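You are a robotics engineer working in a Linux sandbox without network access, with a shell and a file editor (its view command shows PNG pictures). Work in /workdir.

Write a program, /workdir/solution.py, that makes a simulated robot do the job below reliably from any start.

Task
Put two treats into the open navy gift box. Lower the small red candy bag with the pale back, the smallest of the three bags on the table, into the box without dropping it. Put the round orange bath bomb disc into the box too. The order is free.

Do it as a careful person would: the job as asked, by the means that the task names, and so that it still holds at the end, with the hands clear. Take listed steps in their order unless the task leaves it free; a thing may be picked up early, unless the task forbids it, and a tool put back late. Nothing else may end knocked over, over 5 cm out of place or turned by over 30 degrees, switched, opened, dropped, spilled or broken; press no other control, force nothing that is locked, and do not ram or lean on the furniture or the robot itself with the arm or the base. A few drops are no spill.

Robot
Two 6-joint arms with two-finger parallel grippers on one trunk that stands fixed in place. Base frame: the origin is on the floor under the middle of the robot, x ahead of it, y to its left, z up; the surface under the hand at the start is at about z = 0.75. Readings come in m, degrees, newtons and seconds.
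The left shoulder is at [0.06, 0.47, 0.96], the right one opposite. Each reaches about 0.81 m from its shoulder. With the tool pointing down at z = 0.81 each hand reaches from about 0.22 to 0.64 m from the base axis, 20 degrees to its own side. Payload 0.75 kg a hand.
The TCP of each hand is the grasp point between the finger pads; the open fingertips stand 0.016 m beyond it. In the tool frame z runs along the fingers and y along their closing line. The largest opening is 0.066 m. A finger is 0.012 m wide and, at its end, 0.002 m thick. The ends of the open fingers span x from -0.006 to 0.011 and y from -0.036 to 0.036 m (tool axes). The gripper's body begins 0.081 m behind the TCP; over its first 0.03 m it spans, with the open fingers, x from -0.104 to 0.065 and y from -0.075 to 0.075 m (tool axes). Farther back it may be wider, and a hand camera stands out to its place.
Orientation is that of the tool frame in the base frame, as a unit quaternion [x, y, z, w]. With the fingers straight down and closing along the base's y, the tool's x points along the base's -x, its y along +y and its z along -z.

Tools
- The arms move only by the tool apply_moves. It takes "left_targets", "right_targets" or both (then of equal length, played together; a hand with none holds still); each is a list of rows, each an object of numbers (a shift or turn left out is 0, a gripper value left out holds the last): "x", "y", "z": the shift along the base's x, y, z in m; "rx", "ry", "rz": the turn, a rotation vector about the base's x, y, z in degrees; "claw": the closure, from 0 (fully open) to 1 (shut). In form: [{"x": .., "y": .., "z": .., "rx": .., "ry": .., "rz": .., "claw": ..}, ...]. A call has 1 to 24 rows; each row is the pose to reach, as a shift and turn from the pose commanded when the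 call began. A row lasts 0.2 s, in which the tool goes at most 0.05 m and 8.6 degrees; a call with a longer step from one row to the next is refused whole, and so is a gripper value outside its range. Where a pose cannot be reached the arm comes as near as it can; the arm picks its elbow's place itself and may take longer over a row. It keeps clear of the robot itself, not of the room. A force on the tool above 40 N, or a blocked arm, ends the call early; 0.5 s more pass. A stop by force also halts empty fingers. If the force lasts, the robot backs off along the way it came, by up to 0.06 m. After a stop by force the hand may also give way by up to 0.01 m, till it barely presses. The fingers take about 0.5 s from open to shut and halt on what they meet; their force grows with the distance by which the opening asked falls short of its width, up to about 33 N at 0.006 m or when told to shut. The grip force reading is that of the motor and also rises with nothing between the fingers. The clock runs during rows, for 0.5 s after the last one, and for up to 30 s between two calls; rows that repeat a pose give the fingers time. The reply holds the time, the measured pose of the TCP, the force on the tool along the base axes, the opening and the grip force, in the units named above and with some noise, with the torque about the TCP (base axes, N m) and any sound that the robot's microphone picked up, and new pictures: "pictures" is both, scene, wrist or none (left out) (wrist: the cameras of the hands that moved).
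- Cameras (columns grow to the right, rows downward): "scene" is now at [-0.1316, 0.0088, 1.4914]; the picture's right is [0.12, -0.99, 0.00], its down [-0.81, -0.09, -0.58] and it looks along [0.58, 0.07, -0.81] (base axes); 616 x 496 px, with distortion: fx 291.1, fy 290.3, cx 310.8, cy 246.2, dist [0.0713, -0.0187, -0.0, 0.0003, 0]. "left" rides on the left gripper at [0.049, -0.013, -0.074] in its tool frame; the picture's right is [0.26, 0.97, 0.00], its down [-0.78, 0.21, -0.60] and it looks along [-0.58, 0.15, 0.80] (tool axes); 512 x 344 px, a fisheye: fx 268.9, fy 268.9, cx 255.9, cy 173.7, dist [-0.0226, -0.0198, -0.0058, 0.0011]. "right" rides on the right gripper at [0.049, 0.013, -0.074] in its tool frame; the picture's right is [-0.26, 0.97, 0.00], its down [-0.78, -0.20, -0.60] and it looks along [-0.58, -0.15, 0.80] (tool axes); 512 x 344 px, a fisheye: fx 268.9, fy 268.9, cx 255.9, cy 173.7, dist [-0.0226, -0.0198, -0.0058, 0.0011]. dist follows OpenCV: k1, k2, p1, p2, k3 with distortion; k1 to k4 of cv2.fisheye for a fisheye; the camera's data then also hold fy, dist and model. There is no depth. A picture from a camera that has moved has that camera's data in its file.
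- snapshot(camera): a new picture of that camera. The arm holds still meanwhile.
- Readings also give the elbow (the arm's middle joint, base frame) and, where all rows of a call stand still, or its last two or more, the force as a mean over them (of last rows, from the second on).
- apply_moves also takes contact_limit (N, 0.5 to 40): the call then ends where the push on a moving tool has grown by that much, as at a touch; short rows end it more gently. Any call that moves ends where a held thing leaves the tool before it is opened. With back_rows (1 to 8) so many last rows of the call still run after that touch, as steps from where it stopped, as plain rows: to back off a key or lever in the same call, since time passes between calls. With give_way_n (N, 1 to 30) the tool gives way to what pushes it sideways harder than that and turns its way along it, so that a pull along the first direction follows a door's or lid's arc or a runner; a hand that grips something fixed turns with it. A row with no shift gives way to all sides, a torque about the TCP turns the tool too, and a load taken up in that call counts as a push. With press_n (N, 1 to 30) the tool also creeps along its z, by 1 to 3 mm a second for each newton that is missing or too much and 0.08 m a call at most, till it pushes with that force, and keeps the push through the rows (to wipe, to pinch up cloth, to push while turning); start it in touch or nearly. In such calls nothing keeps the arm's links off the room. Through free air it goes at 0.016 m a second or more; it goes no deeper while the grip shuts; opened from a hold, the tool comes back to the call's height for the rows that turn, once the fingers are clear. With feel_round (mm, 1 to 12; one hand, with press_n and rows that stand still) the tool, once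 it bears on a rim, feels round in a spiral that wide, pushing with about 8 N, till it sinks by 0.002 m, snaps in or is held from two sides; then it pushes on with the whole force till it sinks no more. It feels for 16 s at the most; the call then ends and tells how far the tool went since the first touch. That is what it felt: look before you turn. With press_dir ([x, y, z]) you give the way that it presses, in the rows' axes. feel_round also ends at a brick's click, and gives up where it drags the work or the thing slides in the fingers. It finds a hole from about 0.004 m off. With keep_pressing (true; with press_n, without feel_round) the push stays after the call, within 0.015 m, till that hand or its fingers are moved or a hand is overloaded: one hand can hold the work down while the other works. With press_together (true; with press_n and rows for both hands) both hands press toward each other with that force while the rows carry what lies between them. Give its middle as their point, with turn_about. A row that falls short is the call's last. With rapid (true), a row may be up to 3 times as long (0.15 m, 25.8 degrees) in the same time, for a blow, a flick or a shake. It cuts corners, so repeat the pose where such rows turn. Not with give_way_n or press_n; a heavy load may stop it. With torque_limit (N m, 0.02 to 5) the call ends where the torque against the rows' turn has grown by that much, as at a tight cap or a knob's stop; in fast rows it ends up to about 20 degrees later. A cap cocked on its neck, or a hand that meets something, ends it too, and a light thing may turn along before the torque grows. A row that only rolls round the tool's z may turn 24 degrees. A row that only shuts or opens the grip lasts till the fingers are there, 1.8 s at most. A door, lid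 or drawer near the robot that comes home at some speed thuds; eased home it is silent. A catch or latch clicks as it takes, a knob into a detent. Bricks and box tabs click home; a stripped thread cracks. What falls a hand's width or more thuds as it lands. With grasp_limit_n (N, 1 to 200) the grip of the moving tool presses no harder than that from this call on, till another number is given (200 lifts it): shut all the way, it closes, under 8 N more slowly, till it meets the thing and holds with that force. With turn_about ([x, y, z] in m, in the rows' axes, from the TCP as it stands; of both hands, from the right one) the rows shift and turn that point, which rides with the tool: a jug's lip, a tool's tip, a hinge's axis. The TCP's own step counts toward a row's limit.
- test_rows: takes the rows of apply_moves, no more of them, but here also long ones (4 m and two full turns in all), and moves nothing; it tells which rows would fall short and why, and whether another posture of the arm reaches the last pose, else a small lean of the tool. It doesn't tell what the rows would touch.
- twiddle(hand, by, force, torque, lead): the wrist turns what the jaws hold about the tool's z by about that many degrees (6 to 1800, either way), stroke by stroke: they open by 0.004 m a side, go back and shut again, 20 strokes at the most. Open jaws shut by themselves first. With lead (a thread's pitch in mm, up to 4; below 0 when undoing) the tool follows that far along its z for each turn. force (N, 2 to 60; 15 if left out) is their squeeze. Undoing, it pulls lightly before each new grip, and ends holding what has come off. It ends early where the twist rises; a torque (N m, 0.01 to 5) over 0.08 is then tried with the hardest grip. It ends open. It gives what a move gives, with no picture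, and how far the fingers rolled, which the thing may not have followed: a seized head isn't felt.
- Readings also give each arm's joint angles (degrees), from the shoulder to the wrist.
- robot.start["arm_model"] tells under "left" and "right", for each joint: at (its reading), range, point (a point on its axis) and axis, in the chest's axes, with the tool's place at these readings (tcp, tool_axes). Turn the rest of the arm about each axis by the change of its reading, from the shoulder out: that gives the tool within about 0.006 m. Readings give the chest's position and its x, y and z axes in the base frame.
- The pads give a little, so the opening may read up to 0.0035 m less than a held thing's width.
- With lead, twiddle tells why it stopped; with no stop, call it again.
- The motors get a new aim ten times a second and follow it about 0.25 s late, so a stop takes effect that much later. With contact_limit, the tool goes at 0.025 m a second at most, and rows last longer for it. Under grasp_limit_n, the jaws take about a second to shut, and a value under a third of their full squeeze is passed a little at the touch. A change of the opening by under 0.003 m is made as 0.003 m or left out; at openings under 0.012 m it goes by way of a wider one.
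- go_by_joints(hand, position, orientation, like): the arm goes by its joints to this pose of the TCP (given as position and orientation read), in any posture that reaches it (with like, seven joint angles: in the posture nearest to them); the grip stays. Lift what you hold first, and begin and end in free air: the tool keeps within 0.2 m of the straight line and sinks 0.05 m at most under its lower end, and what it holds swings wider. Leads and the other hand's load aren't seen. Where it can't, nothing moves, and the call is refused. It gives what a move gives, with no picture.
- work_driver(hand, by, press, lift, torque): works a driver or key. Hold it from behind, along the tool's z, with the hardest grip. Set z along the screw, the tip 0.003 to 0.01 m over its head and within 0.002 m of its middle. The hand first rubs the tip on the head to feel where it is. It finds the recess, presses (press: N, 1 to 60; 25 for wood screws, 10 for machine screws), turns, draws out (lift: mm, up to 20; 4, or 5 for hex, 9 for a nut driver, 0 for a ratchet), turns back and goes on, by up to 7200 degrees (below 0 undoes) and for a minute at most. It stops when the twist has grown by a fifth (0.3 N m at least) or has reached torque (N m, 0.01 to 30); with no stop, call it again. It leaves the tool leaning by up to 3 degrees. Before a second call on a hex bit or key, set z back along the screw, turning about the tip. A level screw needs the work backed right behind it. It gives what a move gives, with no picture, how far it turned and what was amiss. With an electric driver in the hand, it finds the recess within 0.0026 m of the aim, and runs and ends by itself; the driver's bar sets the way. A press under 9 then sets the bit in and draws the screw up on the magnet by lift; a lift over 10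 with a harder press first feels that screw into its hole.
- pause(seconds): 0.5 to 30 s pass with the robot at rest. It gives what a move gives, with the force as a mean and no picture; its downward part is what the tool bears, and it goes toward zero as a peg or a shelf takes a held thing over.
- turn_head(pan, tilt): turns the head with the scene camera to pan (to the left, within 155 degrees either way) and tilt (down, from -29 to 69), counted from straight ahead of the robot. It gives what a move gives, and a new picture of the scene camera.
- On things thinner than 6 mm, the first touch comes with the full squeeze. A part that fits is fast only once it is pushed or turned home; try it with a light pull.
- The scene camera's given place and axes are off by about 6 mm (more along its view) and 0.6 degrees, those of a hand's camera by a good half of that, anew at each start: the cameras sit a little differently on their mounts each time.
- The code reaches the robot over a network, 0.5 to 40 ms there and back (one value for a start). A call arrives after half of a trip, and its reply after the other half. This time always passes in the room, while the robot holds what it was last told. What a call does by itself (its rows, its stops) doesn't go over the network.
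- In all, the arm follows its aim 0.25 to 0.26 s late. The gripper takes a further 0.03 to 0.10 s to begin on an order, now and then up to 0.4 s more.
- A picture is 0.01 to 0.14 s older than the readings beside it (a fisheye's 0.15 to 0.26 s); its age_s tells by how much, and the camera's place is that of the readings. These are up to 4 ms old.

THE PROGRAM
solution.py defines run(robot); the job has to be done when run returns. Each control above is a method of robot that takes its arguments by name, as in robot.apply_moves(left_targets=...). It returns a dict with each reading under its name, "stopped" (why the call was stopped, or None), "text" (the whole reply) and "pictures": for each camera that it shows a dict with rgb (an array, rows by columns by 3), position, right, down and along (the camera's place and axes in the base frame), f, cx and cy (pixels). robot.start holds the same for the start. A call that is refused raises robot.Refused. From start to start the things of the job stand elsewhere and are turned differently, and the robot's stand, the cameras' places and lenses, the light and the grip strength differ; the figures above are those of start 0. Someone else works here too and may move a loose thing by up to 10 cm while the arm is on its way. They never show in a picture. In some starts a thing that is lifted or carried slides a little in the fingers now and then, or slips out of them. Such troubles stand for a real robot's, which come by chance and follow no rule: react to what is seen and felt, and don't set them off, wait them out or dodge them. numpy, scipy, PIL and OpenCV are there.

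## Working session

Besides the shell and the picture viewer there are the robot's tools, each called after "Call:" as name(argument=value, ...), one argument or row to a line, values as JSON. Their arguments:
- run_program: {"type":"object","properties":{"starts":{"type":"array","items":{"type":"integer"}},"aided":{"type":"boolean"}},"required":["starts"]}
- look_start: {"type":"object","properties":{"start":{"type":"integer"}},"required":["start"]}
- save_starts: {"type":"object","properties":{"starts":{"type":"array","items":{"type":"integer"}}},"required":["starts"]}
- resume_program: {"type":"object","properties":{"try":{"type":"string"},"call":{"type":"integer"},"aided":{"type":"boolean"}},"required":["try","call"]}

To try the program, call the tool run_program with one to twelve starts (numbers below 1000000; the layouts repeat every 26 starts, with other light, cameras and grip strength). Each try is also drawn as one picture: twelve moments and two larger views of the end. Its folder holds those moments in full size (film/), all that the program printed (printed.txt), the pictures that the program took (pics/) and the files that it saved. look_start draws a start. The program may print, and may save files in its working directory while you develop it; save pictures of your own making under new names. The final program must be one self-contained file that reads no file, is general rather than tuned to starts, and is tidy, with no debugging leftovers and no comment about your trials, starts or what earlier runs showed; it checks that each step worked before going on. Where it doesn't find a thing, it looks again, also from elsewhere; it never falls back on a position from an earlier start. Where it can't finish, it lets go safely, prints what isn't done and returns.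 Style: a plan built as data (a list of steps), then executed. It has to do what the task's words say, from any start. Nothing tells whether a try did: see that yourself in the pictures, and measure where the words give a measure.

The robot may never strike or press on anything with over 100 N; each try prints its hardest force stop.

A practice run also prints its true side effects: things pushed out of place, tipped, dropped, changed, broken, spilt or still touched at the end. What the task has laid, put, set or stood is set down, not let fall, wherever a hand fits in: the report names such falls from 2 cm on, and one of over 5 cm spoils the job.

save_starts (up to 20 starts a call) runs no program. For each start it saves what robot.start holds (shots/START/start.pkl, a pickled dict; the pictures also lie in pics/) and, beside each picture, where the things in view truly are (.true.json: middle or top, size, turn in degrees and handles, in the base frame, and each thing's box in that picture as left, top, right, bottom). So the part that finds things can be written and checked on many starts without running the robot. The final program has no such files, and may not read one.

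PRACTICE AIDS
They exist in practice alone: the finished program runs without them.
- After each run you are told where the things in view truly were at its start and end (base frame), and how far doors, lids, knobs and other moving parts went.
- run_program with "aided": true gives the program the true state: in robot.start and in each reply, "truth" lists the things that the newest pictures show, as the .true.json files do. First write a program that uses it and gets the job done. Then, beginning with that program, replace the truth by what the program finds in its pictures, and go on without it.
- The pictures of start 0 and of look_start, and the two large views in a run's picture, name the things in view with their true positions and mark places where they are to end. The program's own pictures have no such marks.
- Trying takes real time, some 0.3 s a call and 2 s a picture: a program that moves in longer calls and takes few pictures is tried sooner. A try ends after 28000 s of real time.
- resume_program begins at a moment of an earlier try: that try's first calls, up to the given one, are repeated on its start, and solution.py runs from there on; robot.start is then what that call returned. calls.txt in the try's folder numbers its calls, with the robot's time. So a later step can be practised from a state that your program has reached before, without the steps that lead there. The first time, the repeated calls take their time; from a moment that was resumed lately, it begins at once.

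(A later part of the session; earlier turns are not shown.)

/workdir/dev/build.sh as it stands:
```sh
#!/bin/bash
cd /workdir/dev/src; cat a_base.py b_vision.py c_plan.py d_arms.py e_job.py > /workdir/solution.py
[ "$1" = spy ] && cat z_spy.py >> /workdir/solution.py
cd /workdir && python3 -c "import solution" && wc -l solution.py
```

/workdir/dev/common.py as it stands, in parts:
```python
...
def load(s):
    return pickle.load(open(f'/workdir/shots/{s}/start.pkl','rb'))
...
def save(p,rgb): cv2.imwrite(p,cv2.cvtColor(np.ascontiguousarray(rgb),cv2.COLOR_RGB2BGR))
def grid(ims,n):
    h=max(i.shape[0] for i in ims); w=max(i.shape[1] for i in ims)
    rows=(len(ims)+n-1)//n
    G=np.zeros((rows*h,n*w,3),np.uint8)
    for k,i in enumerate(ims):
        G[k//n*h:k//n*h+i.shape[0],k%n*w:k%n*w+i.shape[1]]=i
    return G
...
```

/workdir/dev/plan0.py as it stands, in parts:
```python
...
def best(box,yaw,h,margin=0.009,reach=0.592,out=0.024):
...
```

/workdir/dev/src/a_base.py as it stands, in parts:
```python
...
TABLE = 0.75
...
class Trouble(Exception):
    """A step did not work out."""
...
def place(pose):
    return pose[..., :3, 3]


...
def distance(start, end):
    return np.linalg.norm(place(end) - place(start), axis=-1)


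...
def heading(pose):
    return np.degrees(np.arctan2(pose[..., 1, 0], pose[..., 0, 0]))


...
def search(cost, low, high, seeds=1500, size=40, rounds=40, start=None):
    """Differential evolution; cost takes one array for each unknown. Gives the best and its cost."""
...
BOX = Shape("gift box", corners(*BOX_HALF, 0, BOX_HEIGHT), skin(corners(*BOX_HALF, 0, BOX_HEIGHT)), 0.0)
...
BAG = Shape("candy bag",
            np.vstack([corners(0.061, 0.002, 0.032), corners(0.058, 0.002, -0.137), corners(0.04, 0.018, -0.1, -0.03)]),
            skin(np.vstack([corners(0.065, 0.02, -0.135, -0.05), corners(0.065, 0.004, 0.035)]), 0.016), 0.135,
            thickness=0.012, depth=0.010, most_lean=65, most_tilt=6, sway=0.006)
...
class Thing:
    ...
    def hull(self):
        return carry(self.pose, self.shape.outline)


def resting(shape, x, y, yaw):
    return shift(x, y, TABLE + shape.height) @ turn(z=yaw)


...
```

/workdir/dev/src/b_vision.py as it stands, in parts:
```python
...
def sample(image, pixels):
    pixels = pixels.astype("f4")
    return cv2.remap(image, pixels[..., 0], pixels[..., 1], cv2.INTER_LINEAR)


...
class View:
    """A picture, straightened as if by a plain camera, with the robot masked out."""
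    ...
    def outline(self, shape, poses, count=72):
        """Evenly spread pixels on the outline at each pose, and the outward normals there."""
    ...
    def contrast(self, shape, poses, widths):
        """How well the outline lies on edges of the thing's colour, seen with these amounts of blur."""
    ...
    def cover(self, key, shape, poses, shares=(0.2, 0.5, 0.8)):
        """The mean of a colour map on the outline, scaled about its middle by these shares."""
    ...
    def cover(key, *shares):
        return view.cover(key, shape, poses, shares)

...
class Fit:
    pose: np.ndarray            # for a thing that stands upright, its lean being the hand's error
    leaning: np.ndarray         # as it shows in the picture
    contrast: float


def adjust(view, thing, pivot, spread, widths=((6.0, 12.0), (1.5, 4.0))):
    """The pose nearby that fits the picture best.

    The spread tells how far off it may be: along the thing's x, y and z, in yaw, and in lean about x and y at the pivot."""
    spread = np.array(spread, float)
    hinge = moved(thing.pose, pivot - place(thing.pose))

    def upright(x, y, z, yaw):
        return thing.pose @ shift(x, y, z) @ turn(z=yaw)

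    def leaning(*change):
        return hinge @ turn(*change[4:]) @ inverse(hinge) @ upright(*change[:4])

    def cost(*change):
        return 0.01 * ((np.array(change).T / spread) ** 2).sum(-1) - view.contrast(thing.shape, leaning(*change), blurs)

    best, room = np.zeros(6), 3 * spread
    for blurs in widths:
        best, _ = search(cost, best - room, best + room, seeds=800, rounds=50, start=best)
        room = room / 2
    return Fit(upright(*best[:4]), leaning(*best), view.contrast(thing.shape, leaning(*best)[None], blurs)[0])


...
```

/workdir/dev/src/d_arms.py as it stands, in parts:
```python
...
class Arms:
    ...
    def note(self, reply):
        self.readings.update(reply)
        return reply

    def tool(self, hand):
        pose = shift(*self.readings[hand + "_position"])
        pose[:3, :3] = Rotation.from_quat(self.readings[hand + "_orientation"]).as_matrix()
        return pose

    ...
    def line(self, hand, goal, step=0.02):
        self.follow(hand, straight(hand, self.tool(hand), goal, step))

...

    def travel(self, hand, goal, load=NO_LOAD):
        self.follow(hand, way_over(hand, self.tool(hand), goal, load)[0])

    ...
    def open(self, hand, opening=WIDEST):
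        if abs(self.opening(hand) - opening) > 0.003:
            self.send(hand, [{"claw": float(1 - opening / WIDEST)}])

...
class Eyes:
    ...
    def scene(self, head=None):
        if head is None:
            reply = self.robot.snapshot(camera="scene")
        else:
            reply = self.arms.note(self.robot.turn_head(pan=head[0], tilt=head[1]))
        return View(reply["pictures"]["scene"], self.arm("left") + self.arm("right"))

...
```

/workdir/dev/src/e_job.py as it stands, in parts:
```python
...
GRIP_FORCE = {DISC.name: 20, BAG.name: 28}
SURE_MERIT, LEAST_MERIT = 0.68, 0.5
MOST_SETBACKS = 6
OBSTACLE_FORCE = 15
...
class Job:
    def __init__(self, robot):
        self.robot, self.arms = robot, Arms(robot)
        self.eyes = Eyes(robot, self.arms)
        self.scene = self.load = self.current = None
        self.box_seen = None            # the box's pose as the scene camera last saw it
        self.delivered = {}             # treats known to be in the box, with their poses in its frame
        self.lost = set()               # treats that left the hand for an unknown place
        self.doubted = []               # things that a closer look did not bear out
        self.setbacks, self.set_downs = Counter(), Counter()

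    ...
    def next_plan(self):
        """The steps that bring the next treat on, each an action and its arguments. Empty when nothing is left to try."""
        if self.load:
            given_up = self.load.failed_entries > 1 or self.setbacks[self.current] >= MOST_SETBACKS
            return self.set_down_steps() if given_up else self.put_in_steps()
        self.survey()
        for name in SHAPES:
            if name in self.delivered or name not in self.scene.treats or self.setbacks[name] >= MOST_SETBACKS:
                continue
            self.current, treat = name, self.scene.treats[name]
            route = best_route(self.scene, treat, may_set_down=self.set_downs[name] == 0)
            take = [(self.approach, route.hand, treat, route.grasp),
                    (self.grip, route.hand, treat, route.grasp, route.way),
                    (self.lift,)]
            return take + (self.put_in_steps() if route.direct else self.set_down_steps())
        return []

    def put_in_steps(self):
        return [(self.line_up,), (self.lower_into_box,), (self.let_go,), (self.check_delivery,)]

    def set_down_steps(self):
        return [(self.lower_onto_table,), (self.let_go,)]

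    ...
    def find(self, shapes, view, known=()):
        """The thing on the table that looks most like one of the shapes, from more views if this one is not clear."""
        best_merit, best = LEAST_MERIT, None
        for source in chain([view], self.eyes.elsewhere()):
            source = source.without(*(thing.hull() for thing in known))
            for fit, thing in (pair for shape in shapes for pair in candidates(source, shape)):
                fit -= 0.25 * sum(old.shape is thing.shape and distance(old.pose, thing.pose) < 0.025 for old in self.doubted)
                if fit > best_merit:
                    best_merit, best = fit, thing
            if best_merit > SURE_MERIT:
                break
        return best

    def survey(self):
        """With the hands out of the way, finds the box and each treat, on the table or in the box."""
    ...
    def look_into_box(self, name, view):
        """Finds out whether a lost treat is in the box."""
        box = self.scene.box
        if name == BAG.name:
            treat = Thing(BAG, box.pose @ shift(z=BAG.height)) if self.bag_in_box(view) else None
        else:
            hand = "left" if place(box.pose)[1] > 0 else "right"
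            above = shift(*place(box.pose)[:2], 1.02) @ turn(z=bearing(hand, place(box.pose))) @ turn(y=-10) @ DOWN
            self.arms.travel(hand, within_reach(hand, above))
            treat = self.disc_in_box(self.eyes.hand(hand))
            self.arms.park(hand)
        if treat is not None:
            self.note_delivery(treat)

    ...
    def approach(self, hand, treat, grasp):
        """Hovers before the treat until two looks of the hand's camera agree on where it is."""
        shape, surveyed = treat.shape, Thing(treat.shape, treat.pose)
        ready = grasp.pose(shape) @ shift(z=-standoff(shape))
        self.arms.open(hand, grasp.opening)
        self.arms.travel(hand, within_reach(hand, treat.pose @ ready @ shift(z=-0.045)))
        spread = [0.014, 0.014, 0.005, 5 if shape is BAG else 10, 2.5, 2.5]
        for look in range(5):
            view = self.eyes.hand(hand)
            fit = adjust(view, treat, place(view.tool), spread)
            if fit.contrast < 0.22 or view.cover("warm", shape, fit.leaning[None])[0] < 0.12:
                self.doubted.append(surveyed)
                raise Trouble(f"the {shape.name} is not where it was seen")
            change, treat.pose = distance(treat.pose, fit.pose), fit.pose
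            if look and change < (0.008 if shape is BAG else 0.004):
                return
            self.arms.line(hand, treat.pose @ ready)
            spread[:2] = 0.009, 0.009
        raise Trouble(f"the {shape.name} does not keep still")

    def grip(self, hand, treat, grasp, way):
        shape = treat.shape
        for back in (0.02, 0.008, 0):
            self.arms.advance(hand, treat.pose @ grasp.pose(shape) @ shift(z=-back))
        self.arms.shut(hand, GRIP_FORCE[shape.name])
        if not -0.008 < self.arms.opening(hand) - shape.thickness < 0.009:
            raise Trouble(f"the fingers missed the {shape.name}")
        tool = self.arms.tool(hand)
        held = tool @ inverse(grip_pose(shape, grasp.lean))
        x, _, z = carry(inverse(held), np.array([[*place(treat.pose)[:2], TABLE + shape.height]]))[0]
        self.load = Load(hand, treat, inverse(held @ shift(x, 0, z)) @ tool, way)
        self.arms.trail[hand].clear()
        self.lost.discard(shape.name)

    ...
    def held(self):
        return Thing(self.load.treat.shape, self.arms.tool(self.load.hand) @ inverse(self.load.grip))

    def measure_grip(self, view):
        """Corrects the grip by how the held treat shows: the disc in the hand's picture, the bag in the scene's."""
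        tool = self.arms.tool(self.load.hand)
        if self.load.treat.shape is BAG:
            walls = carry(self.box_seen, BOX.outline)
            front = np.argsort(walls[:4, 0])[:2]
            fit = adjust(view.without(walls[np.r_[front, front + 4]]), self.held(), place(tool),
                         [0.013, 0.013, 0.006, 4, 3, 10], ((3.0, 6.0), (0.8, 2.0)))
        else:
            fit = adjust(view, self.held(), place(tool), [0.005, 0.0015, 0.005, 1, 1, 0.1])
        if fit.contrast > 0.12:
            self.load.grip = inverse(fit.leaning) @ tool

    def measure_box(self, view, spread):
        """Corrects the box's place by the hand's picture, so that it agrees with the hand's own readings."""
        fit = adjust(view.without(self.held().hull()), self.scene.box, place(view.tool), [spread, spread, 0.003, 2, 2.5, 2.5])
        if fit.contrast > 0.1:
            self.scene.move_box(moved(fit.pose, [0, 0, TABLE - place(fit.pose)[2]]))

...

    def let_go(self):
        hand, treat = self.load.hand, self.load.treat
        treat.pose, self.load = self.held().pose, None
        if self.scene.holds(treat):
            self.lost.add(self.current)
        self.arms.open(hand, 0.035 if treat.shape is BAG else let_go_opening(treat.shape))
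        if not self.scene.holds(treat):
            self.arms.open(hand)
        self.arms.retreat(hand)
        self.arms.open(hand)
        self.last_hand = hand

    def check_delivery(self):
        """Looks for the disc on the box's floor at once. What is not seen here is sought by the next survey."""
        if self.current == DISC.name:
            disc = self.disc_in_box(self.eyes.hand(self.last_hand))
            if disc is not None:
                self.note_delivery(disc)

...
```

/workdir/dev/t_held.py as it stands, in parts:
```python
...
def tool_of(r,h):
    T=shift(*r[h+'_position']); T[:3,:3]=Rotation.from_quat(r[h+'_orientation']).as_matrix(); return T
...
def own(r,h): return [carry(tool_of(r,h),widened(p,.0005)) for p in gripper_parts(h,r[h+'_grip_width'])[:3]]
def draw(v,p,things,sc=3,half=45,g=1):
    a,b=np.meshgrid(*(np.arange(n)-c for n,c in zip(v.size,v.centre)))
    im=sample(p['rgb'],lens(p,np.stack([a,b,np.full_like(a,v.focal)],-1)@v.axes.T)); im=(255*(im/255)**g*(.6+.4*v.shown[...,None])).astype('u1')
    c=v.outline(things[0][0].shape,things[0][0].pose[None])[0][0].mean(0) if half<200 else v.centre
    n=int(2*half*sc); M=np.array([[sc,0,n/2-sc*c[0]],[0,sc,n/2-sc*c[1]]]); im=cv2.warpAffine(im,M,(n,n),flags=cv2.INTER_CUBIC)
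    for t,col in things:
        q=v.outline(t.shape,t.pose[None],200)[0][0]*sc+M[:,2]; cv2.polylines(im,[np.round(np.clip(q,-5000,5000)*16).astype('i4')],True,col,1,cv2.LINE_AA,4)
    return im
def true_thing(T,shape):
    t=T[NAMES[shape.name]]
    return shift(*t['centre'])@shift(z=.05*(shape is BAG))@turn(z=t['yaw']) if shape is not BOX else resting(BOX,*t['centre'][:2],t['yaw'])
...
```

```bash
cd /workdir && cat dev/common.py dev/t_held.py dev/tr.sh; ls runs/014_start18; cut -c1-190 runs/014_start18/trace.txt | head -150
```

```text
import pickle, json, numpy as np, cv2, os, glob
def load(s):
    return pickle.load(open(f'/workdir/shots/{s}/start.pkl','rb'))
def truth(s):
    T={}
    for c in ['scene','left','right']:
        for t in json.load(open(f'/workdir/shots/{s}/pics/000_{c}.true.json'))['things']:
            T.setdefault(t['name'],t)
    return T
def save(p,rgb): cv2.imwrite(p,cv2.cvtColor(np.ascontiguousarray(rgb),cv2.COLOR_RGB2BGR))
def grid(ims,n):
    h=max(i.shape[0] for i in ims); w=max(i.shape[1] for i in ims)
    rows=(len(ims)+n-1)//n
    G=np.zeros((rows*h,n*w,3),np.uint8)
    for k,i in enumerate(ims):
        G[k//n*h:k//n*h+i.shape[0],k%n*w:k%n*w+i.shape[1]]=i
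    return G
from scipy.spatial.transform import Rotation as Rot
class Cam:
    def __init__(s,p):
        s.p=p; s.rgb=p.get('rgb'); s.pos=np.array(p['position'],float)
        M=np.array([p['right'],p['down'],p['along']],float).T
        U,_,Vt=np.linalg.svd(M); s.R=U@Vt
        s.K=np.array([[p['f'],0,p['cx']],[0,p['fy'],p['cy']],[0,0,1.]]); s.D=np.array(p['dist'],float); s.fish=p['model']=='fisheye'
    def proj(s,P,R=None,pos=None):
        R=s.R if R is None else R; pos=s.pos if pos is None else pos
        q=(np.asarray(P,float)-pos)@R
        k=s.D
        if s.fish:
            r=np.hypot(q[...,0],q[...,1])+1e-12; t=np.arctan2(r,q[...,2]); t2=t*t
            g=t*(1+t2*(k[0]+t2*(k[1]+t2*(k[2]+t2*k[3]))))/r
            x,y=q[...,0]*g,q[...,1]*g
        else:
            x,y=q[...,0]/q[...,2],q[...,1]/q[...,2]; r2=x*x+y*y; g=1+r2*(k[0]+r2*(k[1]+r2*k[4]))
            x,y=x*g+2*k[2]*x*y+k[3]*(r2+2*x*x),y*g+k[2]*(r2+2*y*y)+2*k[3]*x*y
        return np.stack([s.K[0,0]*x+s.K[0,2],s.K[1,1]*y+s.K[1,2]],-1)
    def rays(s,uv):
        uv=np.asarray(uv,float).reshape(-1,1,2)
        n=(cv2.fisheye.undistortPoints(uv,s.K,s.D) if s.fish else cv2.undistortPoints(uv,s.K,s.D)).reshape(-1,2)
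        d=np.c_[n,np.ones(len(n))]; d/=np.linalg.norm(d,axis=1)[:,None]
        return d@s.R.T
def boxpts(c,yaw,size,z0=0.75):
    a=np.radians(yaw); u=np.array([np.cos(a),np.sin(a),0]); v=np.array([-np.sin(a),np.cos(a),0])
    return np.array([[c[0],c[1],z0+k*size[2]]+u*i*size[0]/2+v*j*size[1]/2 for k in (0,1) for i,j in ((-1,-1),(1,-1),(1,1),(-1,1))])
EDGES=[(0,1),(1,2),(2,3),(3,0),(4,5),(5,6),(6,7),(7,4),(0,4),(1,5),(2,6),(3,7)]
def drawbox(im,cam,P,col=(0,255,0),sc=1,off=(0,0),**kw):
    for a,b in EDGES:
        q=(cam.proj(np.linspace(P[a],P[b],12),**kw)-off+0.5)*sc-0.5
        cv2.polylines(im,[np.round(q*16).astype(np.int32)],False,col,1,cv2.LINE_AA,4)
def gamma(im,g=0.6): return (255*(im/255.)**g).astype(np.uint8)
def pictures(d):
    """(tag, camera name, picture, readings, truth) of an exploration log"""
    L=pickle.load(open(d+'/log.pkl','rb')); last={};T={}
    for t,r in L:
        last.update(r)
        for x in r.get('truth',[]): T[x['name']]=x
        for c,p in r.get('pictures',{}).items(): yield t,c,p,dict(last),dict(T)
SET=[1,2,4,8,9,10,13,14,17,22,23,24]
def scene_set():
    """(label, scene picture, readings, truth) of all saved starts and surveys"""
    for s in list(range(26))+list(range(1000,1060)):
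        S=load(s); yield f's{s}',S['pictures']['scene'],S,truth(s)
    for d in sorted(glob.glob('/workdir/runs/005_*')+glob.glob('/workdir/runs/009_*')+glob.glob('/workdir/runs/010_*')):
        for k,(t,c,p,r,T) in enumerate(pictures(d)):
            if t=='survey': yield d[-12:].split('/')[-1].replace('_start','/')+f'/{k}',p,r,T
import sys,time,glob,re
from common import truth,scene_set,save,grid,pictures
exec(''.join(open('src/'+f).read() for f in('a_base.py','b_vision.py','c_plan.py')))
np.set_printoptions(precision=3,suppress=True,linewidth=200)
NAMES={DISC.name:'bath bomb disc',BAG.name:'candy bag',BOX.name:'navy gift box'}
def tool_of(r,h):
    T=shift(*r[h+'_position']); T[:3,:3]=Rotation.from_quat(r[h+'_orientation']).as_matrix(); return T
def parts(r):
    P=[]
    for h in SIDE:
        T=tool_of(r,h); e=np.array(r[h+'_elbow']); P+=[carry(T,widened(p,.01)) for p in gripper_parts(h,r[h+'_grip_width'])]+[limb(shoulder(h),e,.05),limb(e,shoulder(h)+wrist(h,T),.05)]
    return P
def own(r,h): return [carry(tool_of(r,h),widened(p,.0005)) for p in gripper_parts(h,r[h+'_grip_width'])[:3]]
def draw(v,p,things,sc=3,half=45,g=1):
    a,b=np.meshgrid(*(np.arange(n)-c for n,c in zip(v.size,v.centre)))
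    im=sample(p['rgb'],lens(p,np.stack([a,b,np.full_like(a,v.focal)],-1)@v.axes.T)); im=(255*(im/255)**g*(.6+.4*v.shown[...,None])).astype('u1')
    c=v.outline(things[0][0].shape,things[0][0].pose[None])[0][0].mean(0) if half<200 else v.centre
    n=int(2*half*sc); M=np.array([[sc,0,n/2-sc*c[0]],[0,sc,n/2-sc*c[1]]]); im=cv2.warpAffine(im,M,(n,n),flags=cv2.INTER_CUBIC)
    for t,col in things:
        q=v.outline(t.shape,t.pose[None],200)[0][0]*sc+M[:,2]; cv2.polylines(im,[np.round(np.clip(q,-5000,5000)*16).astype('i4')],True,col,1,cv2.LINE_AA,4)
    return im
def true_thing(T,shape):
    t=T[NAMES[shape.name]]
    return shift(*t['centre'])@shift(z=.05*(shape is BAG))@turn(z=t['yaw']) if shape is not BOX else resting(BOX,*t['centre'][:2],t['yaw'])
if __name__=='__main__':
  ims=[]
  for d in sorted(glob.glob('/workdir/runs/009_*')+glob.glob('/workdir/runs/010_*')):
    for k,(t,c,p,r,T) in enumerate(pictures(d)):
        sh=DISC if 'bath' in t else BAG; lab=d.split('start')[1]
        if t=='survey':
            v=View(p,parts(r)); b=T['navy gift box']; box=fit_resting(v,BOX,b['centre'],.04,[102])[1]
        if c!='scene':
            h=c
            if t.startswith('down'):
                tool=tool_of(r,h); lean=np.degrees(np.arctan2(*(inverse(true_thing(T,sh))@tool)[[0,2],2]*[-1,-1])); g=min((grip_pose(sh,l) for l in(lean,-lean)),key=lambda g:slope(tool@inverse(g)))
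            if t.startswith('entry1') and sh is DISC:
                v=View(p,own(r,h)); tool=tool_of(r,h); P=tool@inverse(g); o=[]
                for e in (0,.008):
                    f=adjust(v,Thing(sh,shift(z=e)@P),place(tool),[.005,.0015,.005,1,1,.1]); o.append(place(inverse(P)@f.leaning)*1000)
                print(lab,'disc',*np.round(o).astype(int),f'{f.contrast:.2f}',end=' | '); ims.append((0,draw(v,p,[(Thing(sh,f.leaning),(255,0,255))],1.2,100)))
        elif t.startswith('entry1'):
            v=View(p,parts(r)); tool=tool_of(r,h); P=tool@inverse(g)
            vb=v.without(carry(P,sh.outline*1.15)); m,b2=fit_resting(vb,BOX,place(box.pose),.12,[heading(box.pose)]); print('box',(1000*(place(b2.pose)-place(box.pose))[:2]).round(),round(heading(b2.pose)-heading(box.pose)),f'{m:.2f}',end=' ')
            if sh is DISC: print(); continue
            f=adjust(v,Thing(sh,P),place(tool),[.013,.013,.005,4,3,9],((3.,6.),(.8,2.))); cen=carry(f.leaning,np.array([[0,0,-.05]]))[0]
            e=1000*(cen-place(box.pose)-T['candy bag']['centre']+[*T['navy gift box']['centre'][:2],.75])
            print(lab,'bag rel err',e.round(),'tilt',round(slope(f.leaning)),T['candy bag']['tilt'],'yaw',round((heading(f.leaning)-T['candy bag']['yaw']+90)%180-90),f'{f.contrast:.2f}')
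            ims.append((1,draw(v,p,[(Thing(sh,f.leaning),(255,0,255)),(b2,(0,255,0))],1.6,75)))
  ims.sort(key=lambda x:x[0]); save('g0.png',grid([i for _,i in ims],5))
#!/bin/bash
# usage: tr.sh rundir pattern
sed 's/np.float64//g; s/np.int64//g; s/  */ /g; s/bath bomb disc/disc/; s/candy bag/bag/' /workdir/runs/$1/trace.txt | grep -E "${2:-.}"
calls.txt
film
film.png
log.pkl
pics
printed.txt
solution.py
trace.txt
 13.1 #5 candidates gift  0.0 0.97 578 35 ; -0.31 758 174
 13.1 #5 candidates candy 0.135 0.90 543 285 ; 0.44 320 -579
 13.1 #5 candidates bath  0.0225 1.24 404 -132 ; 0.60 580 -321
 13.1 #5 candidates bath  0.008 1.07 417 -134 ; 0.99 410 -135
 13.1 #5 survey gift  at 578 35 816 err -10 1 0 yaw 0 tilt 0/0 | candy at 543 285 835 err -25 -9 0 yaw 1 tilt 0/0 | bath  at 404 -132 772 err -7 2 -1 yaw 6 tilt 0/0
 13.1 #5 best_route bath  left direct True cost 39 lean 35 tip 0 open 0.066 g 8 way left 39
 38.1 #8 adjust bath  c 0.70 d 9 -3 0 at 413 -135 772 err 2 -1 -1 yaw 4 tilt 0/0 warm 0.60
 39.4 #10 adjust bath  c 0.74 d 2 -3 1 at 416 -139 773 err 5 -5 0 yaw 3 tilt 0/0 warm 0.74
 40.3 #12 adjust bath  c 0.76 d -5 -1 5 at 411 -139 778 err 0 -5 5 yaw 3 tilt 0/0 warm 0.75
 41.2 #14 adjust bath  c 0.74 d -2 4 -2 at 409 -135 776 err -2 -1 3 yaw 4 tilt 0/0 warm 0.71
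 42.1 #16 adjust bath  c 0.71 d 7 1 5 at 416 -134 781 err 5 0 8 yaw 5 tilt 0/0 warm 0.73
 43.0 #17 TROUBLE the bath bomb disc does not keep still
 44.5 #18 recover empty
 53.2 #21 candidates candy 0.135 0.91 543 285 ; 0.48 335 -601
 53.2 #21 candidates bath  0.0225 1.26 404 -132 ; 0.62 559 -378
 53.2 #21 candidates bath  0.008 1.09 416 -134 ; 1.02 410 -135
 53.2 #21 survey gift  at 578 35 816 err -10 1 0 yaw 0 tilt 0/0 | candy at 543 285 835 err -25 -9 0 yaw 1 tilt 0/0 | bath  at 404 -132 772 err -7 2 -1 yaw 4 tilt 0/0
 53.2 #21 best_route bath  left direct True cost 44 lean 40 tip 0 open 0.066 g 8 way left 44
 76.4 #24 adjust bath  c 0.72 d 12 0 -1 at 416 -132 772 err 5 2 -1 yaw 4 tilt 0/0 warm 0.80
 77.7 #26 adjust bath  c 0.76 d 2 -6 1 at 418 -138 773 err 7 -4 0 yaw 4 tilt 0/0 warm 0.77
 78.6 #28 adjust bath  c 0.73 d -7 -1 4 at 411 -140 776 err 0 -6 3 yaw 4 tilt 0/0 warm 0.78
 79.5 #30 adjust bath  c 0.73 d 0 6 1 at 411 -134 777 err 0 0 4 yaw 4 tilt 0/0 warm 0.75
 80.4 #32 adjust bath  c 0.71 d 5 1 5 at 416 -133 783 err 5 1 10 yaw 5 tilt 0/0 warm 0.76
 81.3 #33 TROUBLE the bath bomb disc does not keep still
 82.8 #34 recover empty
 91.4 #37 candidates candy 0.135 0.91 543 285 ; 0.49 335 -601
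 91.4 #37 candidates bath  0.0225 1.26 404 -132 ; 0.61 562 -449
 91.4 #37 candidates bath  0.008 1.08 417 -134 ; 1.02 410 -135
 91.4 #37 survey gift  at 578 35 816 err -10 1 0 yaw 0 tilt 0/0 | candy at 543 285 835 err -25 -9 0 yaw 1 tilt 0/0 | bath  at 404 -132 772 err -7 2 -1 yaw 4 tilt 0/0
 91.4 #37 best_route bath  left direct True cost 41 lean 45 tip 0 open 0.066 g 10 way left 41
114.7 #40 adjust bath  c 0.75 d 12 3 -1 at 416 -129 772 err 5 5 -1 yaw 5 tilt 0/0 warm 0.83
116.0 #42 adjust bath  c 0.76 d 4 -7 0 at 420 -136 772 err 9 -2 -1 yaw 5 tilt 0/0 warm 0.58
116.9 #44 adjust bath  c 0.78 d -8 -2 4 at 413 -138 776 err 2 -4 3 yaw 4 tilt 0/0 warm 0.81
117.8 #46 adjust bath  c 0.74 d -1 6 1 at 411 -131 777 err 0 3 4 yaw 4 tilt 0/0 warm 0.79
118.8 #48 adjust bath  c 0.74 d 7 1 3 at 418 -130 780 err 7 4 7 yaw 6 tilt 0/0 warm 0.66
119.7 #49 TROUBLE the bath bomb disc does not keep still
121.2 #50 recover empty
129.4 #53 candidates candy 0.135 0.92 543 285 ; 0.48 337 -602
129.4 #53 candidates bath  0.0225 1.26 404 -132 ; 0.62 562 -448
129.4 #53 candidates bath  0.008 1.09 417 -134 ; 1.02 410 -134
129.4 #53 survey gift  at 578 35 816 err -10 1 0 yaw 0 tilt 0/0 | candy at 543 285 835 err -25 -9 0 yaw 1 tilt 0/0 | bath  at 404 -132 772 err -7 2 -1 yaw 4 tilt 0/0
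129.4 #53 best_route bath  left direct True cost 41 lean 35 tip 0 open 0.066 g 7 way left 41
152.9 #56 adjust bath  c 0.72 d 10 -4 -1 at 414 -136 772 err 3 -2 -1 yaw 3 tilt 0/0 warm 0.69
154.2 #58 adjust bath  c 0.75 d 2 -3 1 at 415 -139 773 err 4 -5 0 yaw 4 tilt 0/0 warm 0.64
154.2 #58 approach l 407 -101 821 F -15 22 3 w 0.0659
159.3 #62 grip l 410 -128 791 F -16 25 3 w 0.0151 | held at 413 -140 773 err 2 -6 -1 yaw 4 tilt 0/1 foot 0.75
160.6 #63 lift l 412 -116 813 F 18 -26 -9 w 0.0151 | held at 415 -128 794 err 2 -6 -1 yaw 4 tilt 1/1 foot 0.771
160.6 #63 renew_way cost 31 1 -3 -22 / 32 21 14 / 7 -1
166.9 #68 adjust bath  c 0.35 d -2 4 5 at 600 122 993 err 2 0 6 yaw 5 tilt 12/12 warm 0.63
166.9 #68 adjust gift  c 0.64 d 17 -14 -1 at 595 21 815 err 7 -13 -1 yaw 3 tilt 0/0
166.9 #68 renew_way cost 77 1 -4 -14 / 26 22 28 / 6 0
170.1 #71 adjust bath  c 0.34 d 0 1 1 at 564 40 924 err 0 -4 6 yaw 3 tilt 13/13 warm 0.87
170.1 #71 adjust gift  c 0.23 d -5 1 0 at 590 22 816 err 2 -12 0 yaw 3 tilt 0/0
170.1 #71 line_up l 560 46 937 F -26 20 -5 w 0.0151 | held at 564 40 924 err 0 -4 6 yaw 3 tilt 13/13 foot 0.89
171.8 #72 advance e 3 2 -5 Fz 2 w 0.0151
172.5 #73 advance e -2 -2 -1 Fz 3 w 0.0151
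173.4 #74 advance e 3 2 6 Fz -4 w 0.0151
174.7 #75 advance e -2 -2 3 Fz 4 w 0.0151
175.8 #76 advance e 0 3 -2 Fz 3 w 0.0151
176.5 #77 advance e -1 -1 0 Fz 0 w 0.0151
177.4 #78 advance e 2 1 4 Fz 2 w 0.0151
178.3 #79 lower_into_box l 560 47 823 F -23 18 7 w 0.0151 | held at 563 42 809 err 1 -3 5 yaw 4 tilt 14/14 foot 0.775
186.4 #89 disc_in_box 0.0225 1.22 at 561 40 772 err -1 -11 -5 yaw 4 tilt 0/0
194.5 #92 candidates candy 0.135 0.91 543 285 ; 0.49 335 -601
194.5 #92 survey gift  at 578 35 816 err -9 1 0 yaw 0 tilt 0/0 | bath  at 550 54 772 err -12 3 -5 yaw 2 tilt 0/0 | candy at 543 285 835 err -25 -9 0 yaw 1 tilt 0/0
194.5 #92 best_route candy left direct True cost 21 lean -55 tip 0 open 0.066 g 22 way left 21
203.5 #95 adjust candy c 0.17 d 8 -2 -2 at 551 283 833 err -17 -11 -2 yaw 2 tilt 0/0 warm 0.52
203.5 #95 TROUBLE the candy bag is not where it was seen
205.2 #96 recover empty
211.5 #99 candidates candy 0.135 0.91 543 285 ; 0.48 337 -603
217.9 #102 candidates candy 0.135 0.97 546 287 ; 0.53 339 -604
217.9 #102 survey gift  at 578 35 816 err -9 1 0 yaw 0 tilt 0/0 | bath  at 550 54 772 err -12 3 -5 yaw 2 tilt 0/0 | candy at 546 287 835 err -22 -7 0 yaw 1 tilt 0/0
217.9 #102 best_route candy left direct True cost 21 lean -55 tip 0 open 0.066 g 22 way left 21
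226.4 #105 adjust candy c 0.17 d 10 -3 -3 at 556 284 832 err -12 -10 -3 yaw 2 tilt 0/0 warm 0.51
226.4 #105 TROUBLE the candy bag is not where it was seen
228.1 #106 recover empty
234.4 #109 candidates candy 0.135 0.93 543 285 ; 0.48 337 -605
240.7 #112 candidates candy 0.135 1.00 549 288 ; 0.54 336 -600
240.7 #112 candidates candy 0.135 0.86 542 284 ; 0.44 640 584
258.7 #120 candidates candy 0.135 0.92 564 292 ; 0.54 512 294
258.7 #120 candidates candy 0.135 0.82 563 285 ; 0.43 512 287
258.7 #120 candidates candy 0.135 0.58 544 285 ; 0.47 528 245
276.9 #128 candidates candy 0.135 0.45 358 -365 ; 0.33 640 -333
276.9 #128 candidates candy 0.135 0.08 663 -352 ; 0.07 676 -386
276.9 #128 candidates candy 0.135 0.28 353 -290 ; 0.17 534 -524
276.9 #128 survey gift  at 578 35 816 err -9 1 0 yaw 0 tilt 0/0 | bath  at 550 54 772 err -12 3 -5 yaw 2 tilt 0/0 | candy at 512 294 835 err -56 0 0 yaw 5 tilt 0/0
276.9 #128 best_route candy left direct True cost 19 lean -50 tip 0 open 0.066 g 20 way left 19
286.7 #131 adjust candy c 0.25 d 23 -10 -4 at 535 285 831 err -33 -9 -4 yaw 10 tilt 0/0 warm 0.52
288.2 #133 adjust candy c 0.20 d 14 3 2 at 549 288 833 err -19 -6 -2 yaw 10 tilt 0/0 warm 0.33
288.2 #133 TROUBLE the candy bag is not where it was seen
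289.9 #134 recover empty
296.3 #137 candidates candy 0.135 0.91 543 285 ; 0.49 334 -600
302.4 #140 candidates candy 0.135 1.00 547 287 ; 0.55 340 -603
302.4 #140 candidates candy 0.135 0.86 542 284 ; 0.43 640 584
320.4 #148 candidates candy 0.135 0.92 561 292 ; 0.55 512 294
320.4 #148 candidates candy 0.135 0.80 562 283 ; 0.46 512 286
320.4 #148 candidates candy 0.135 0.58 541 283 ; 0.47 528 245
338.5 #156 candidates candy 0.135 0.47 359 -365 ; 0.33 642 -333
338.5 #156 candidates candy 0.135 0.09 644 305 ; 0.08 659 -357
338.5 #156 candidates candy 0.135 0.28 355 -290 ; 0.19 533 -524
338.5 #156 survey gift  at 578 35 816 err -9 1 0 yaw 0 tilt 0/0 | bath  at 550 54 772 err -12 3 -5 yaw 2 tilt 0/0 | candy at 340 -603 835 err -228 -897 0 yaw 17 tilt 0/0
338.5 #156 best_route candy right direct False cost 40 lean 0.0 tip 0 open 0.066 g 0 way left 18
353.4 #159 adjust candy c 0.20 d -3 -1 -1 at 337 -604 834 err -231 -898 -1 yaw 23 tilt 0/0 warm 0.61
353.4 #159 TROUBLE the candy bag is not where it was seen
355.1 #160 recover empty
363.2 #163 candidates candy 0.135 0.93 543 285 ; 0.49 335 -601
369.2 #166 candidates candy 0.135 0.98 549 287 ; 0.53 341 -603
369.2 #166 candidates candy 0.135 0.83 541 283 ; 0.41 646 588
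387.5 #174 candidates candy 0.135 0.91 563 291 ; 0.56 512 294
387.5 #174 candidates candy 0.135 0.83 562 286 ; 0.44 512 288
387.5 #174 candidates candy 0.135 0.57 544 284 ; 0.45 621 531
405.5 #182 candidates candy 0.135 0.46 358 -364 ; 0.34 352 -532
405.5 #182 candidates candy 0.135 0.13 644 307 ; 0.11 665 -361
405.5 #182 candidates candy 0.135 0.28 354 -290 ; 0.18 534 -525
405.5 #182 survey gift  at 578 35 816 err -9 1 0 yaw 0 tilt 0/0 | bath  at 550 54 772 err -12 3 -5 yaw 2 tilt 0/0 | candy at 608 290 835 err 40 -4 0 yaw 2 tilt 0/0
405.5 #182 best_route candy left direct False cost 57 lean 15.0 tip -24 open 0.050 g 17 way left 18
422.0 #186 adjust candy c 0.51 d -32 -12 -4 at 576 278 831 err 8 -16 -4 yaw 2 tilt 0/0 warm 0.24
423.3 #188 adjust candy c 0.45 d -8 2 -6 at 568 280 825 err 0 -14 -10 yaw 2 tilt 0/0 warm 0.24
424.1 #190 adjust candy c 0.56 d -8 8 -5 at 560 288 820 err -8 -6 -15 yaw 3 tilt 0/0 warm 0.26
425.0 #192 adjust candy c 0.50 d 0 4 -1 at 560 292 819 err -8 -2 -16 yaw 4 tilt 0/0 warm 0.32
425.0 #192 approach l 541 264 930 F 20 -15 0 w 0.0493
429.1 #196 grip l 558 290 877 F 1 -1 4 w 0.0148 | held at 562 307 837 err -4 -12 5 yaw -3 tilt 24/24 foot 0.746
430.4 #197 lift l 554 279 904 F -1 1 -12 w 0.0146 | held at 557 297 864 err -4 -10 7 yaw -2 tilt 24/20 foot 0.77
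448.9 #204 lower_onto_table l 382 0 893 F 8 -17 21 w 0.0146 | held at 382 -3 849 err -1 1 11 yaw 0 tilt 2/6 foot 0.748
459.6 #210 candidates candy 0.135 0.68 358 -5 ; 0.49 334 -601
465.6 #213 candidates candy 0.135 0.71 359 -4 ; 0.54 340 -603
465.6 #213 survey gift  at 578 35 816 err -9 1 0 yaw 0 tilt 0/0 | bath  at 550 54 772 err -12 3 -5 yaw 2 tilt 0/0 | candy at 359 -4 835 err -18 2 0 yaw 2 tilt 0/0
465.6 #213 best_route candy left direct True cost 18 lean 65 tip 0 open 0.066 g 13 way left 18
475.0 #216 adjust candy c 0.48 d 19 16 -8 at 378 12 827 err 1 18 -8 yaw 5 tilt 0/0 warm 0.73
476.3 #218 adjust candy c 0.51 d 3 -15 -6 at 380 -3 821 err 3 3 -14 yaw 4 tilt 0/0 warm 0.87
477.3 #220 adjust candy c 0.53 d -7 -9 2 at 373 -12 823 err -4 -6 -12 yaw 5 tilt 0/0 warm 0.88
478.2 #222 adjust candy c 0.54 d -4 -1 -1 at 369 -13 822 err -8 -7 -13 yaw 5 tilt 0/0 warm 0.89
478.2 #222 approach l 375 50 898 F 13 -8 -7 w 0.0655
482.6 #226 grip l 370 -5 878 F -6 8 4 w 0.0134 | held at 370 -13 835 err -2 -3 0 yaw 2 tilt 1/0 foot 0.75
483.8 #227 lift l 368 12 895 F 11 -12 -10 w 0.0133 | held at 368 5 852 err -3 -2 1 yaw 1 tilt 1/1 foot 0.766
483.8 #227 renew_way cost 14 0 -5 -1 / 1 -38 0 / 2 0
489.5 #230 adjust candy c 0.24 d -17 5 -7 at 588 51 1012 err -19 1 1 yaw 1 tilt 8/6 warm 0.03
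489.5 #230 renew_way cost 17 0 -6 -1 / 1 -39 0 / 5 0
491.8 #232 adjust candy c 0.23 d 1 -1 0 at 601 46 995 err -15 1 -2 yaw 1 tilt 11/11 warm 0.03
491.8 #232 line_up l 606 53 1045 F 6 -2 4 w 0.0132 | held at 601 46 995 err -15 1 -2 yaw 1 tilt 11/11 foot 0.903
493.4 #233 advance e -1 -1 4 Fz -3 w 0.0132
494.4 #234 advance e -1 -1 0 Fz 4 w 0.0132
495.5 #235 advance e -2 1 0 Fz 4 w 0.0132
496.8 #236 advance e -1 -1 0 Fz 0 w 0.0132
497.7 #237 advance e 0 0 2 Fz 4 w 0.0132
498.7 #238 advance e -1 0 -2 Fz 3 w 0.0132
499.6 #239 advance e -1 0 -1 Fz 4 w 0.0132
500.3 #240 lower_into_box l 619 43 889 F -13 6 2 w 0.0132 | held at 609 40 839 err -15 1 -2 yaw 2 tilt 6/5 foot 0.753
515.6 #252 bag_in_box True 0.54
515.6 #252 survey gift  at 578 35 816 err -9 1 0 yaw 0 tilt 0/0 | bath  at 550 54 772 err -12 3 -5 yaw 2 tilt 0/0 | candy at 578 35 835 err -53 -3 -4 yaw 1 tilt 0/0
```

```bash
cd /workdir/dev && cat > t_appr.py <<'EOF'
from t_held import *
import pickle
def calls(d):
    L=pickle.load(open(d+'/log.pkl','rb')); last={};T={}
    for k,(t,r) in enumerate(L):
        last.update(r)
        for x in r.get('truth',[]): T[x['name']]=x
        for c,p in r.get('pictures',{}).items(): yield k,t,c,p,dict(last),dict(T)
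if __name__=='__main__':
    ims=[]
    for k,t,c,p,r,T in calls('/workdir/runs/014_start18'):
        if k in (95,105,133,159,186,216):
            v=View(p,own(r,c),tool_of(r,c)); th=Thing(BAG,true_thing(T,BAG) if k!=159 else resting(BAG,.34,-.603,119))
            f=adjust(v,th,place(v.tool),[.014,.014,.005,5,2.5,2.5]); print(k,f.contrast,1000*(place(f.pose)-place(th.pose)))
            ims.append(draw(v,p,[(th,(0,255,0)),(Thing(BAG,f.leaning),(255,0,255))],1,210))
    save('g0.png',grid(ims,3))
EOF
python3 t_appr.py
```

```text
95 0.2509607729570098 [21.986 -6.809 -2.676]
105 0.23364484891352502 [21.051 -7.078 -3.074]
133 0.24131637982775672 [13.775 -4.784 -1.225]
159 0.07034704628051264 [-10.986  -7.97    0.613]
186 0.5704605019516827 [ -7.628 -10.706  -9.479]
216 0.5031401409361292 [ 7.021 -3.981 -9.608]
```

View /workdir/dev/g0.png

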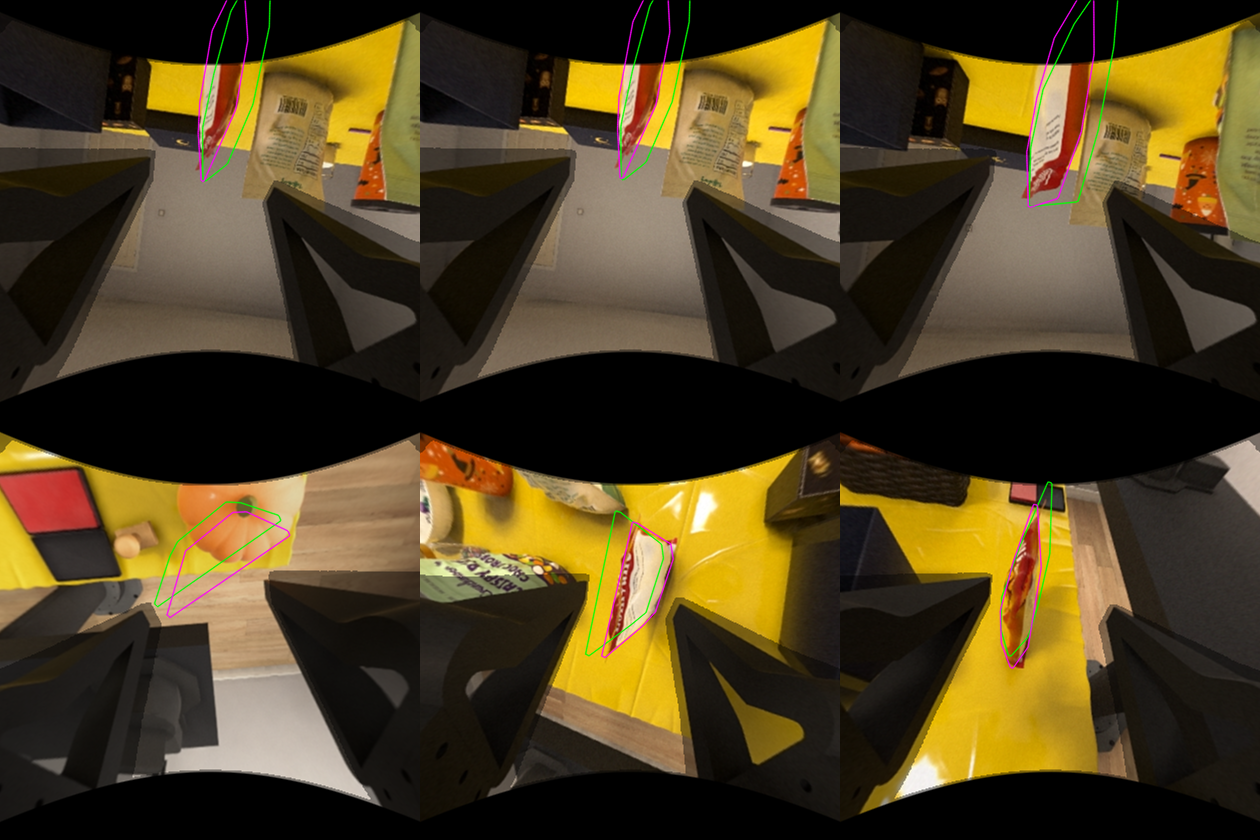

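```bash
cd /workdir/dev && python3 - <<'EOF'
import re
p='src/b_vision.py'; s=open(p).read()
s=s.replace("""    contrast: float


def adjust""","""    contrast: float             # along the part of the outline that is in view


def adjust""")
s=s.replace("""        best, _ = search(cost, best - room, best + room, seeds=800, rounds=50, start=best)
        room = room / 2
    return Fit(upright(*best[:4]), leaning(*best), view.contrast(thing.shape, leaning(*best)[None], blurs)[0])
""","""        best, _ = search(cost, best - room, best + room, seeds=1200, rounds=50, start=best)
        room = room / 2
    poses = leaning(*best)[None]
    in_view = sample(view.shown, view.outline(thing.shape, poses)[0]).mean()
    return Fit(upright(*best[:4]), poses[0], view.contrast(thing.shape, poses, blurs)[0] / max(in_view, 0.5))
""")
open(p,'w').write(s)

p='src/e_job.py'; s=open(p).read()
s=s.replace("SURE_MERIT, LEAST_MERIT = 0.68, 0.5\n","SURE_MERIT, LEAST_MERIT = 0.68, 0.55\n")
s=s.replace("""        self.scene = self.load = self.current = None
""","""        self.scene = self.load = None
        self.current = BOX.name         # the thing that setbacks are counted against
""")
s=s.replace("""        if self.load:
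            given_up = self.load.failed_entries > 1 or self.setbacks[self.current] >= MOST_SETBACKS
            return self.set_down_steps() if given_up else self.put_in_steps()
        self.survey()
""","""        setbacks = self.setbacks[self.current]
        if self.load and setbacks > MOST_SETBACKS + 1:
            return [(self.lower_on_the_spot,), (self.let_go,)]
        if self.load:
            given_up = self.load.failed_entries > 1 or setbacks >= MOST_SETBACKS
            return self.set_down_steps() if given_up else self.put_in_steps(self.load.hand)
        if self.setbacks[BOX.name] >= MOST_SETBACKS // 2:
            return []
        self.survey()
""")
s=s.replace("self.put_in_steps() if route.direct","self.put_in_steps(route.hand) if route.direct")
s=s.replace("""    def put_in_steps(self):
        return [(self.line_up,), (self.lower_into_box,), (self.let_go,), (self.check_delivery,)]""","""    def put_in_steps(self, hand):
        return [(self.line_up,), (self.lower_into_box,), (self.let_go,), (self.check_delivery, hand)]""")
s=s.replace("""                fit -= 0.25 * sum(old.shape is thing.shape and distance(old.pose, thing.pose) < 0.025 for old in self.doubted)
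""","""                near = 0.4 * np.ptp(thing.shape.outline)
                fit -= 0.12 * sum(old.shape is thing.shape and distance(old.pose, thing.pose) < near for old in self.doubted)
""")
old=s[s.index("        spread = [0.014, 0.014, 0.005"):s.index("    def grip(self")]
s=s.replace(old,"""        for look in range(5):
            view, spread = self.eyes.hand(hand), 0.01 if look else 0.02 if shape is BAG else 0.014
            expected = Thing(shape, resting(shape, *place(treat.pose)[:2], heading(treat.pose)))
            fit = adjust(view, expected, place(view.tool), [spread, spread, 0.005, 5 if shape is BAG else 10, 2.5, 2.5])
            if fit.contrast < 0.24 or view.cover("warm", shape, fit.leaning[None])[0] < 0.12:
                self.doubted.append(surveyed)
                raise Trouble(f"the {shape.name} is not where it was seen")
            change, treat.pose = distance(treat.pose, fit.pose), fit.pose
            if look and change < 0.008 + 0.002 * look + shape.sway / 2:
                return
            self.arms.line(hand, treat.pose @ ready)
        raise Trouble(f"the {shape.name} does not keep still")

""")
s=s.replace("""        if fit.contrast > 0.12:
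            self.load.grip""","""        if fit.contrast > 0.16:
            self.load.grip""")
s=s.replace("if fit.contrast > 0.1:\n            self.scene.move_box","if fit.contrast > 0.15:\n            self.scene.move_box")
s=s.replace("""    def let_go(self):""","""    def lower_on_the_spot(self):
        \"\"\"The last resort: straight down until the treat rests on something.\"\"\"
        hand = self.load.hand
        self.arms.trail[hand] = [self.arms.tool(hand)]
        while self.held().hull()[:, 2].min() > TABLE and self.arms.feel_down(hand, 0.01):
            pass

    def let_go(self):""")
s=s.replace("""        self.arms.open(hand)
        self.last_hand = hand

    def check_delivery(self):""","""        self.arms.open(hand)

    def check_delivery(self, hand):""")
s=s.replace("self.eyes.hand(self.last_hand)","self.eyes.hand(hand)")
s=s.replace("""        while self.held().hull()[:, 2].min() > TABLE and self.arms.feel_down(hand, 0.01):
            pass
""","""        self.arms.feel_down(hand, self.held().hull()[:, 2].min() - TABLE)
""")
open(p,'w').write(s)

p='src/d_arms.py'; s=open(p).read()
s=s.replace("""    def travel(self""","""    def feel_down(self, hand, depth):
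        rows = [{"z": -depth * share} for share in np.linspace(0.05, 1, 20).tolist()]
        self.note(self.robot.apply_moves(**{hand + "_targets": rows}, contact_limit=25))

    def travel(self""")
open(p,'w').write(s)
EOF
./build.sh spy && sed -i 's/\[.014,.014,.005,5,2.5,2.5\]/[.02,.02,.005,5,2.5,2.5]/; s/th=Thing(BAG,true_thing(T,BAG) if/th=Thing(BAG,shift(-.025,-.009)@true_thing(T,BAG) if/' t_appr.py && python3 t_appr.py
```

```text
1345 solution.py
95 0.43332076811503617 [46.04   0.71  -2.309]
105 0.3983866147206648 [42.298 -1.827 -1.914]
133 0.3704643300857081 [35.169  3.114 -0.477]
159 0.15169204116253265 [37.444 13.151 -1.662]
186 0.5721036654463992 [17.101 -1.819 -9.551]
216 0.5096111526345393 [ 24.453  -3.789 -10.296]
```

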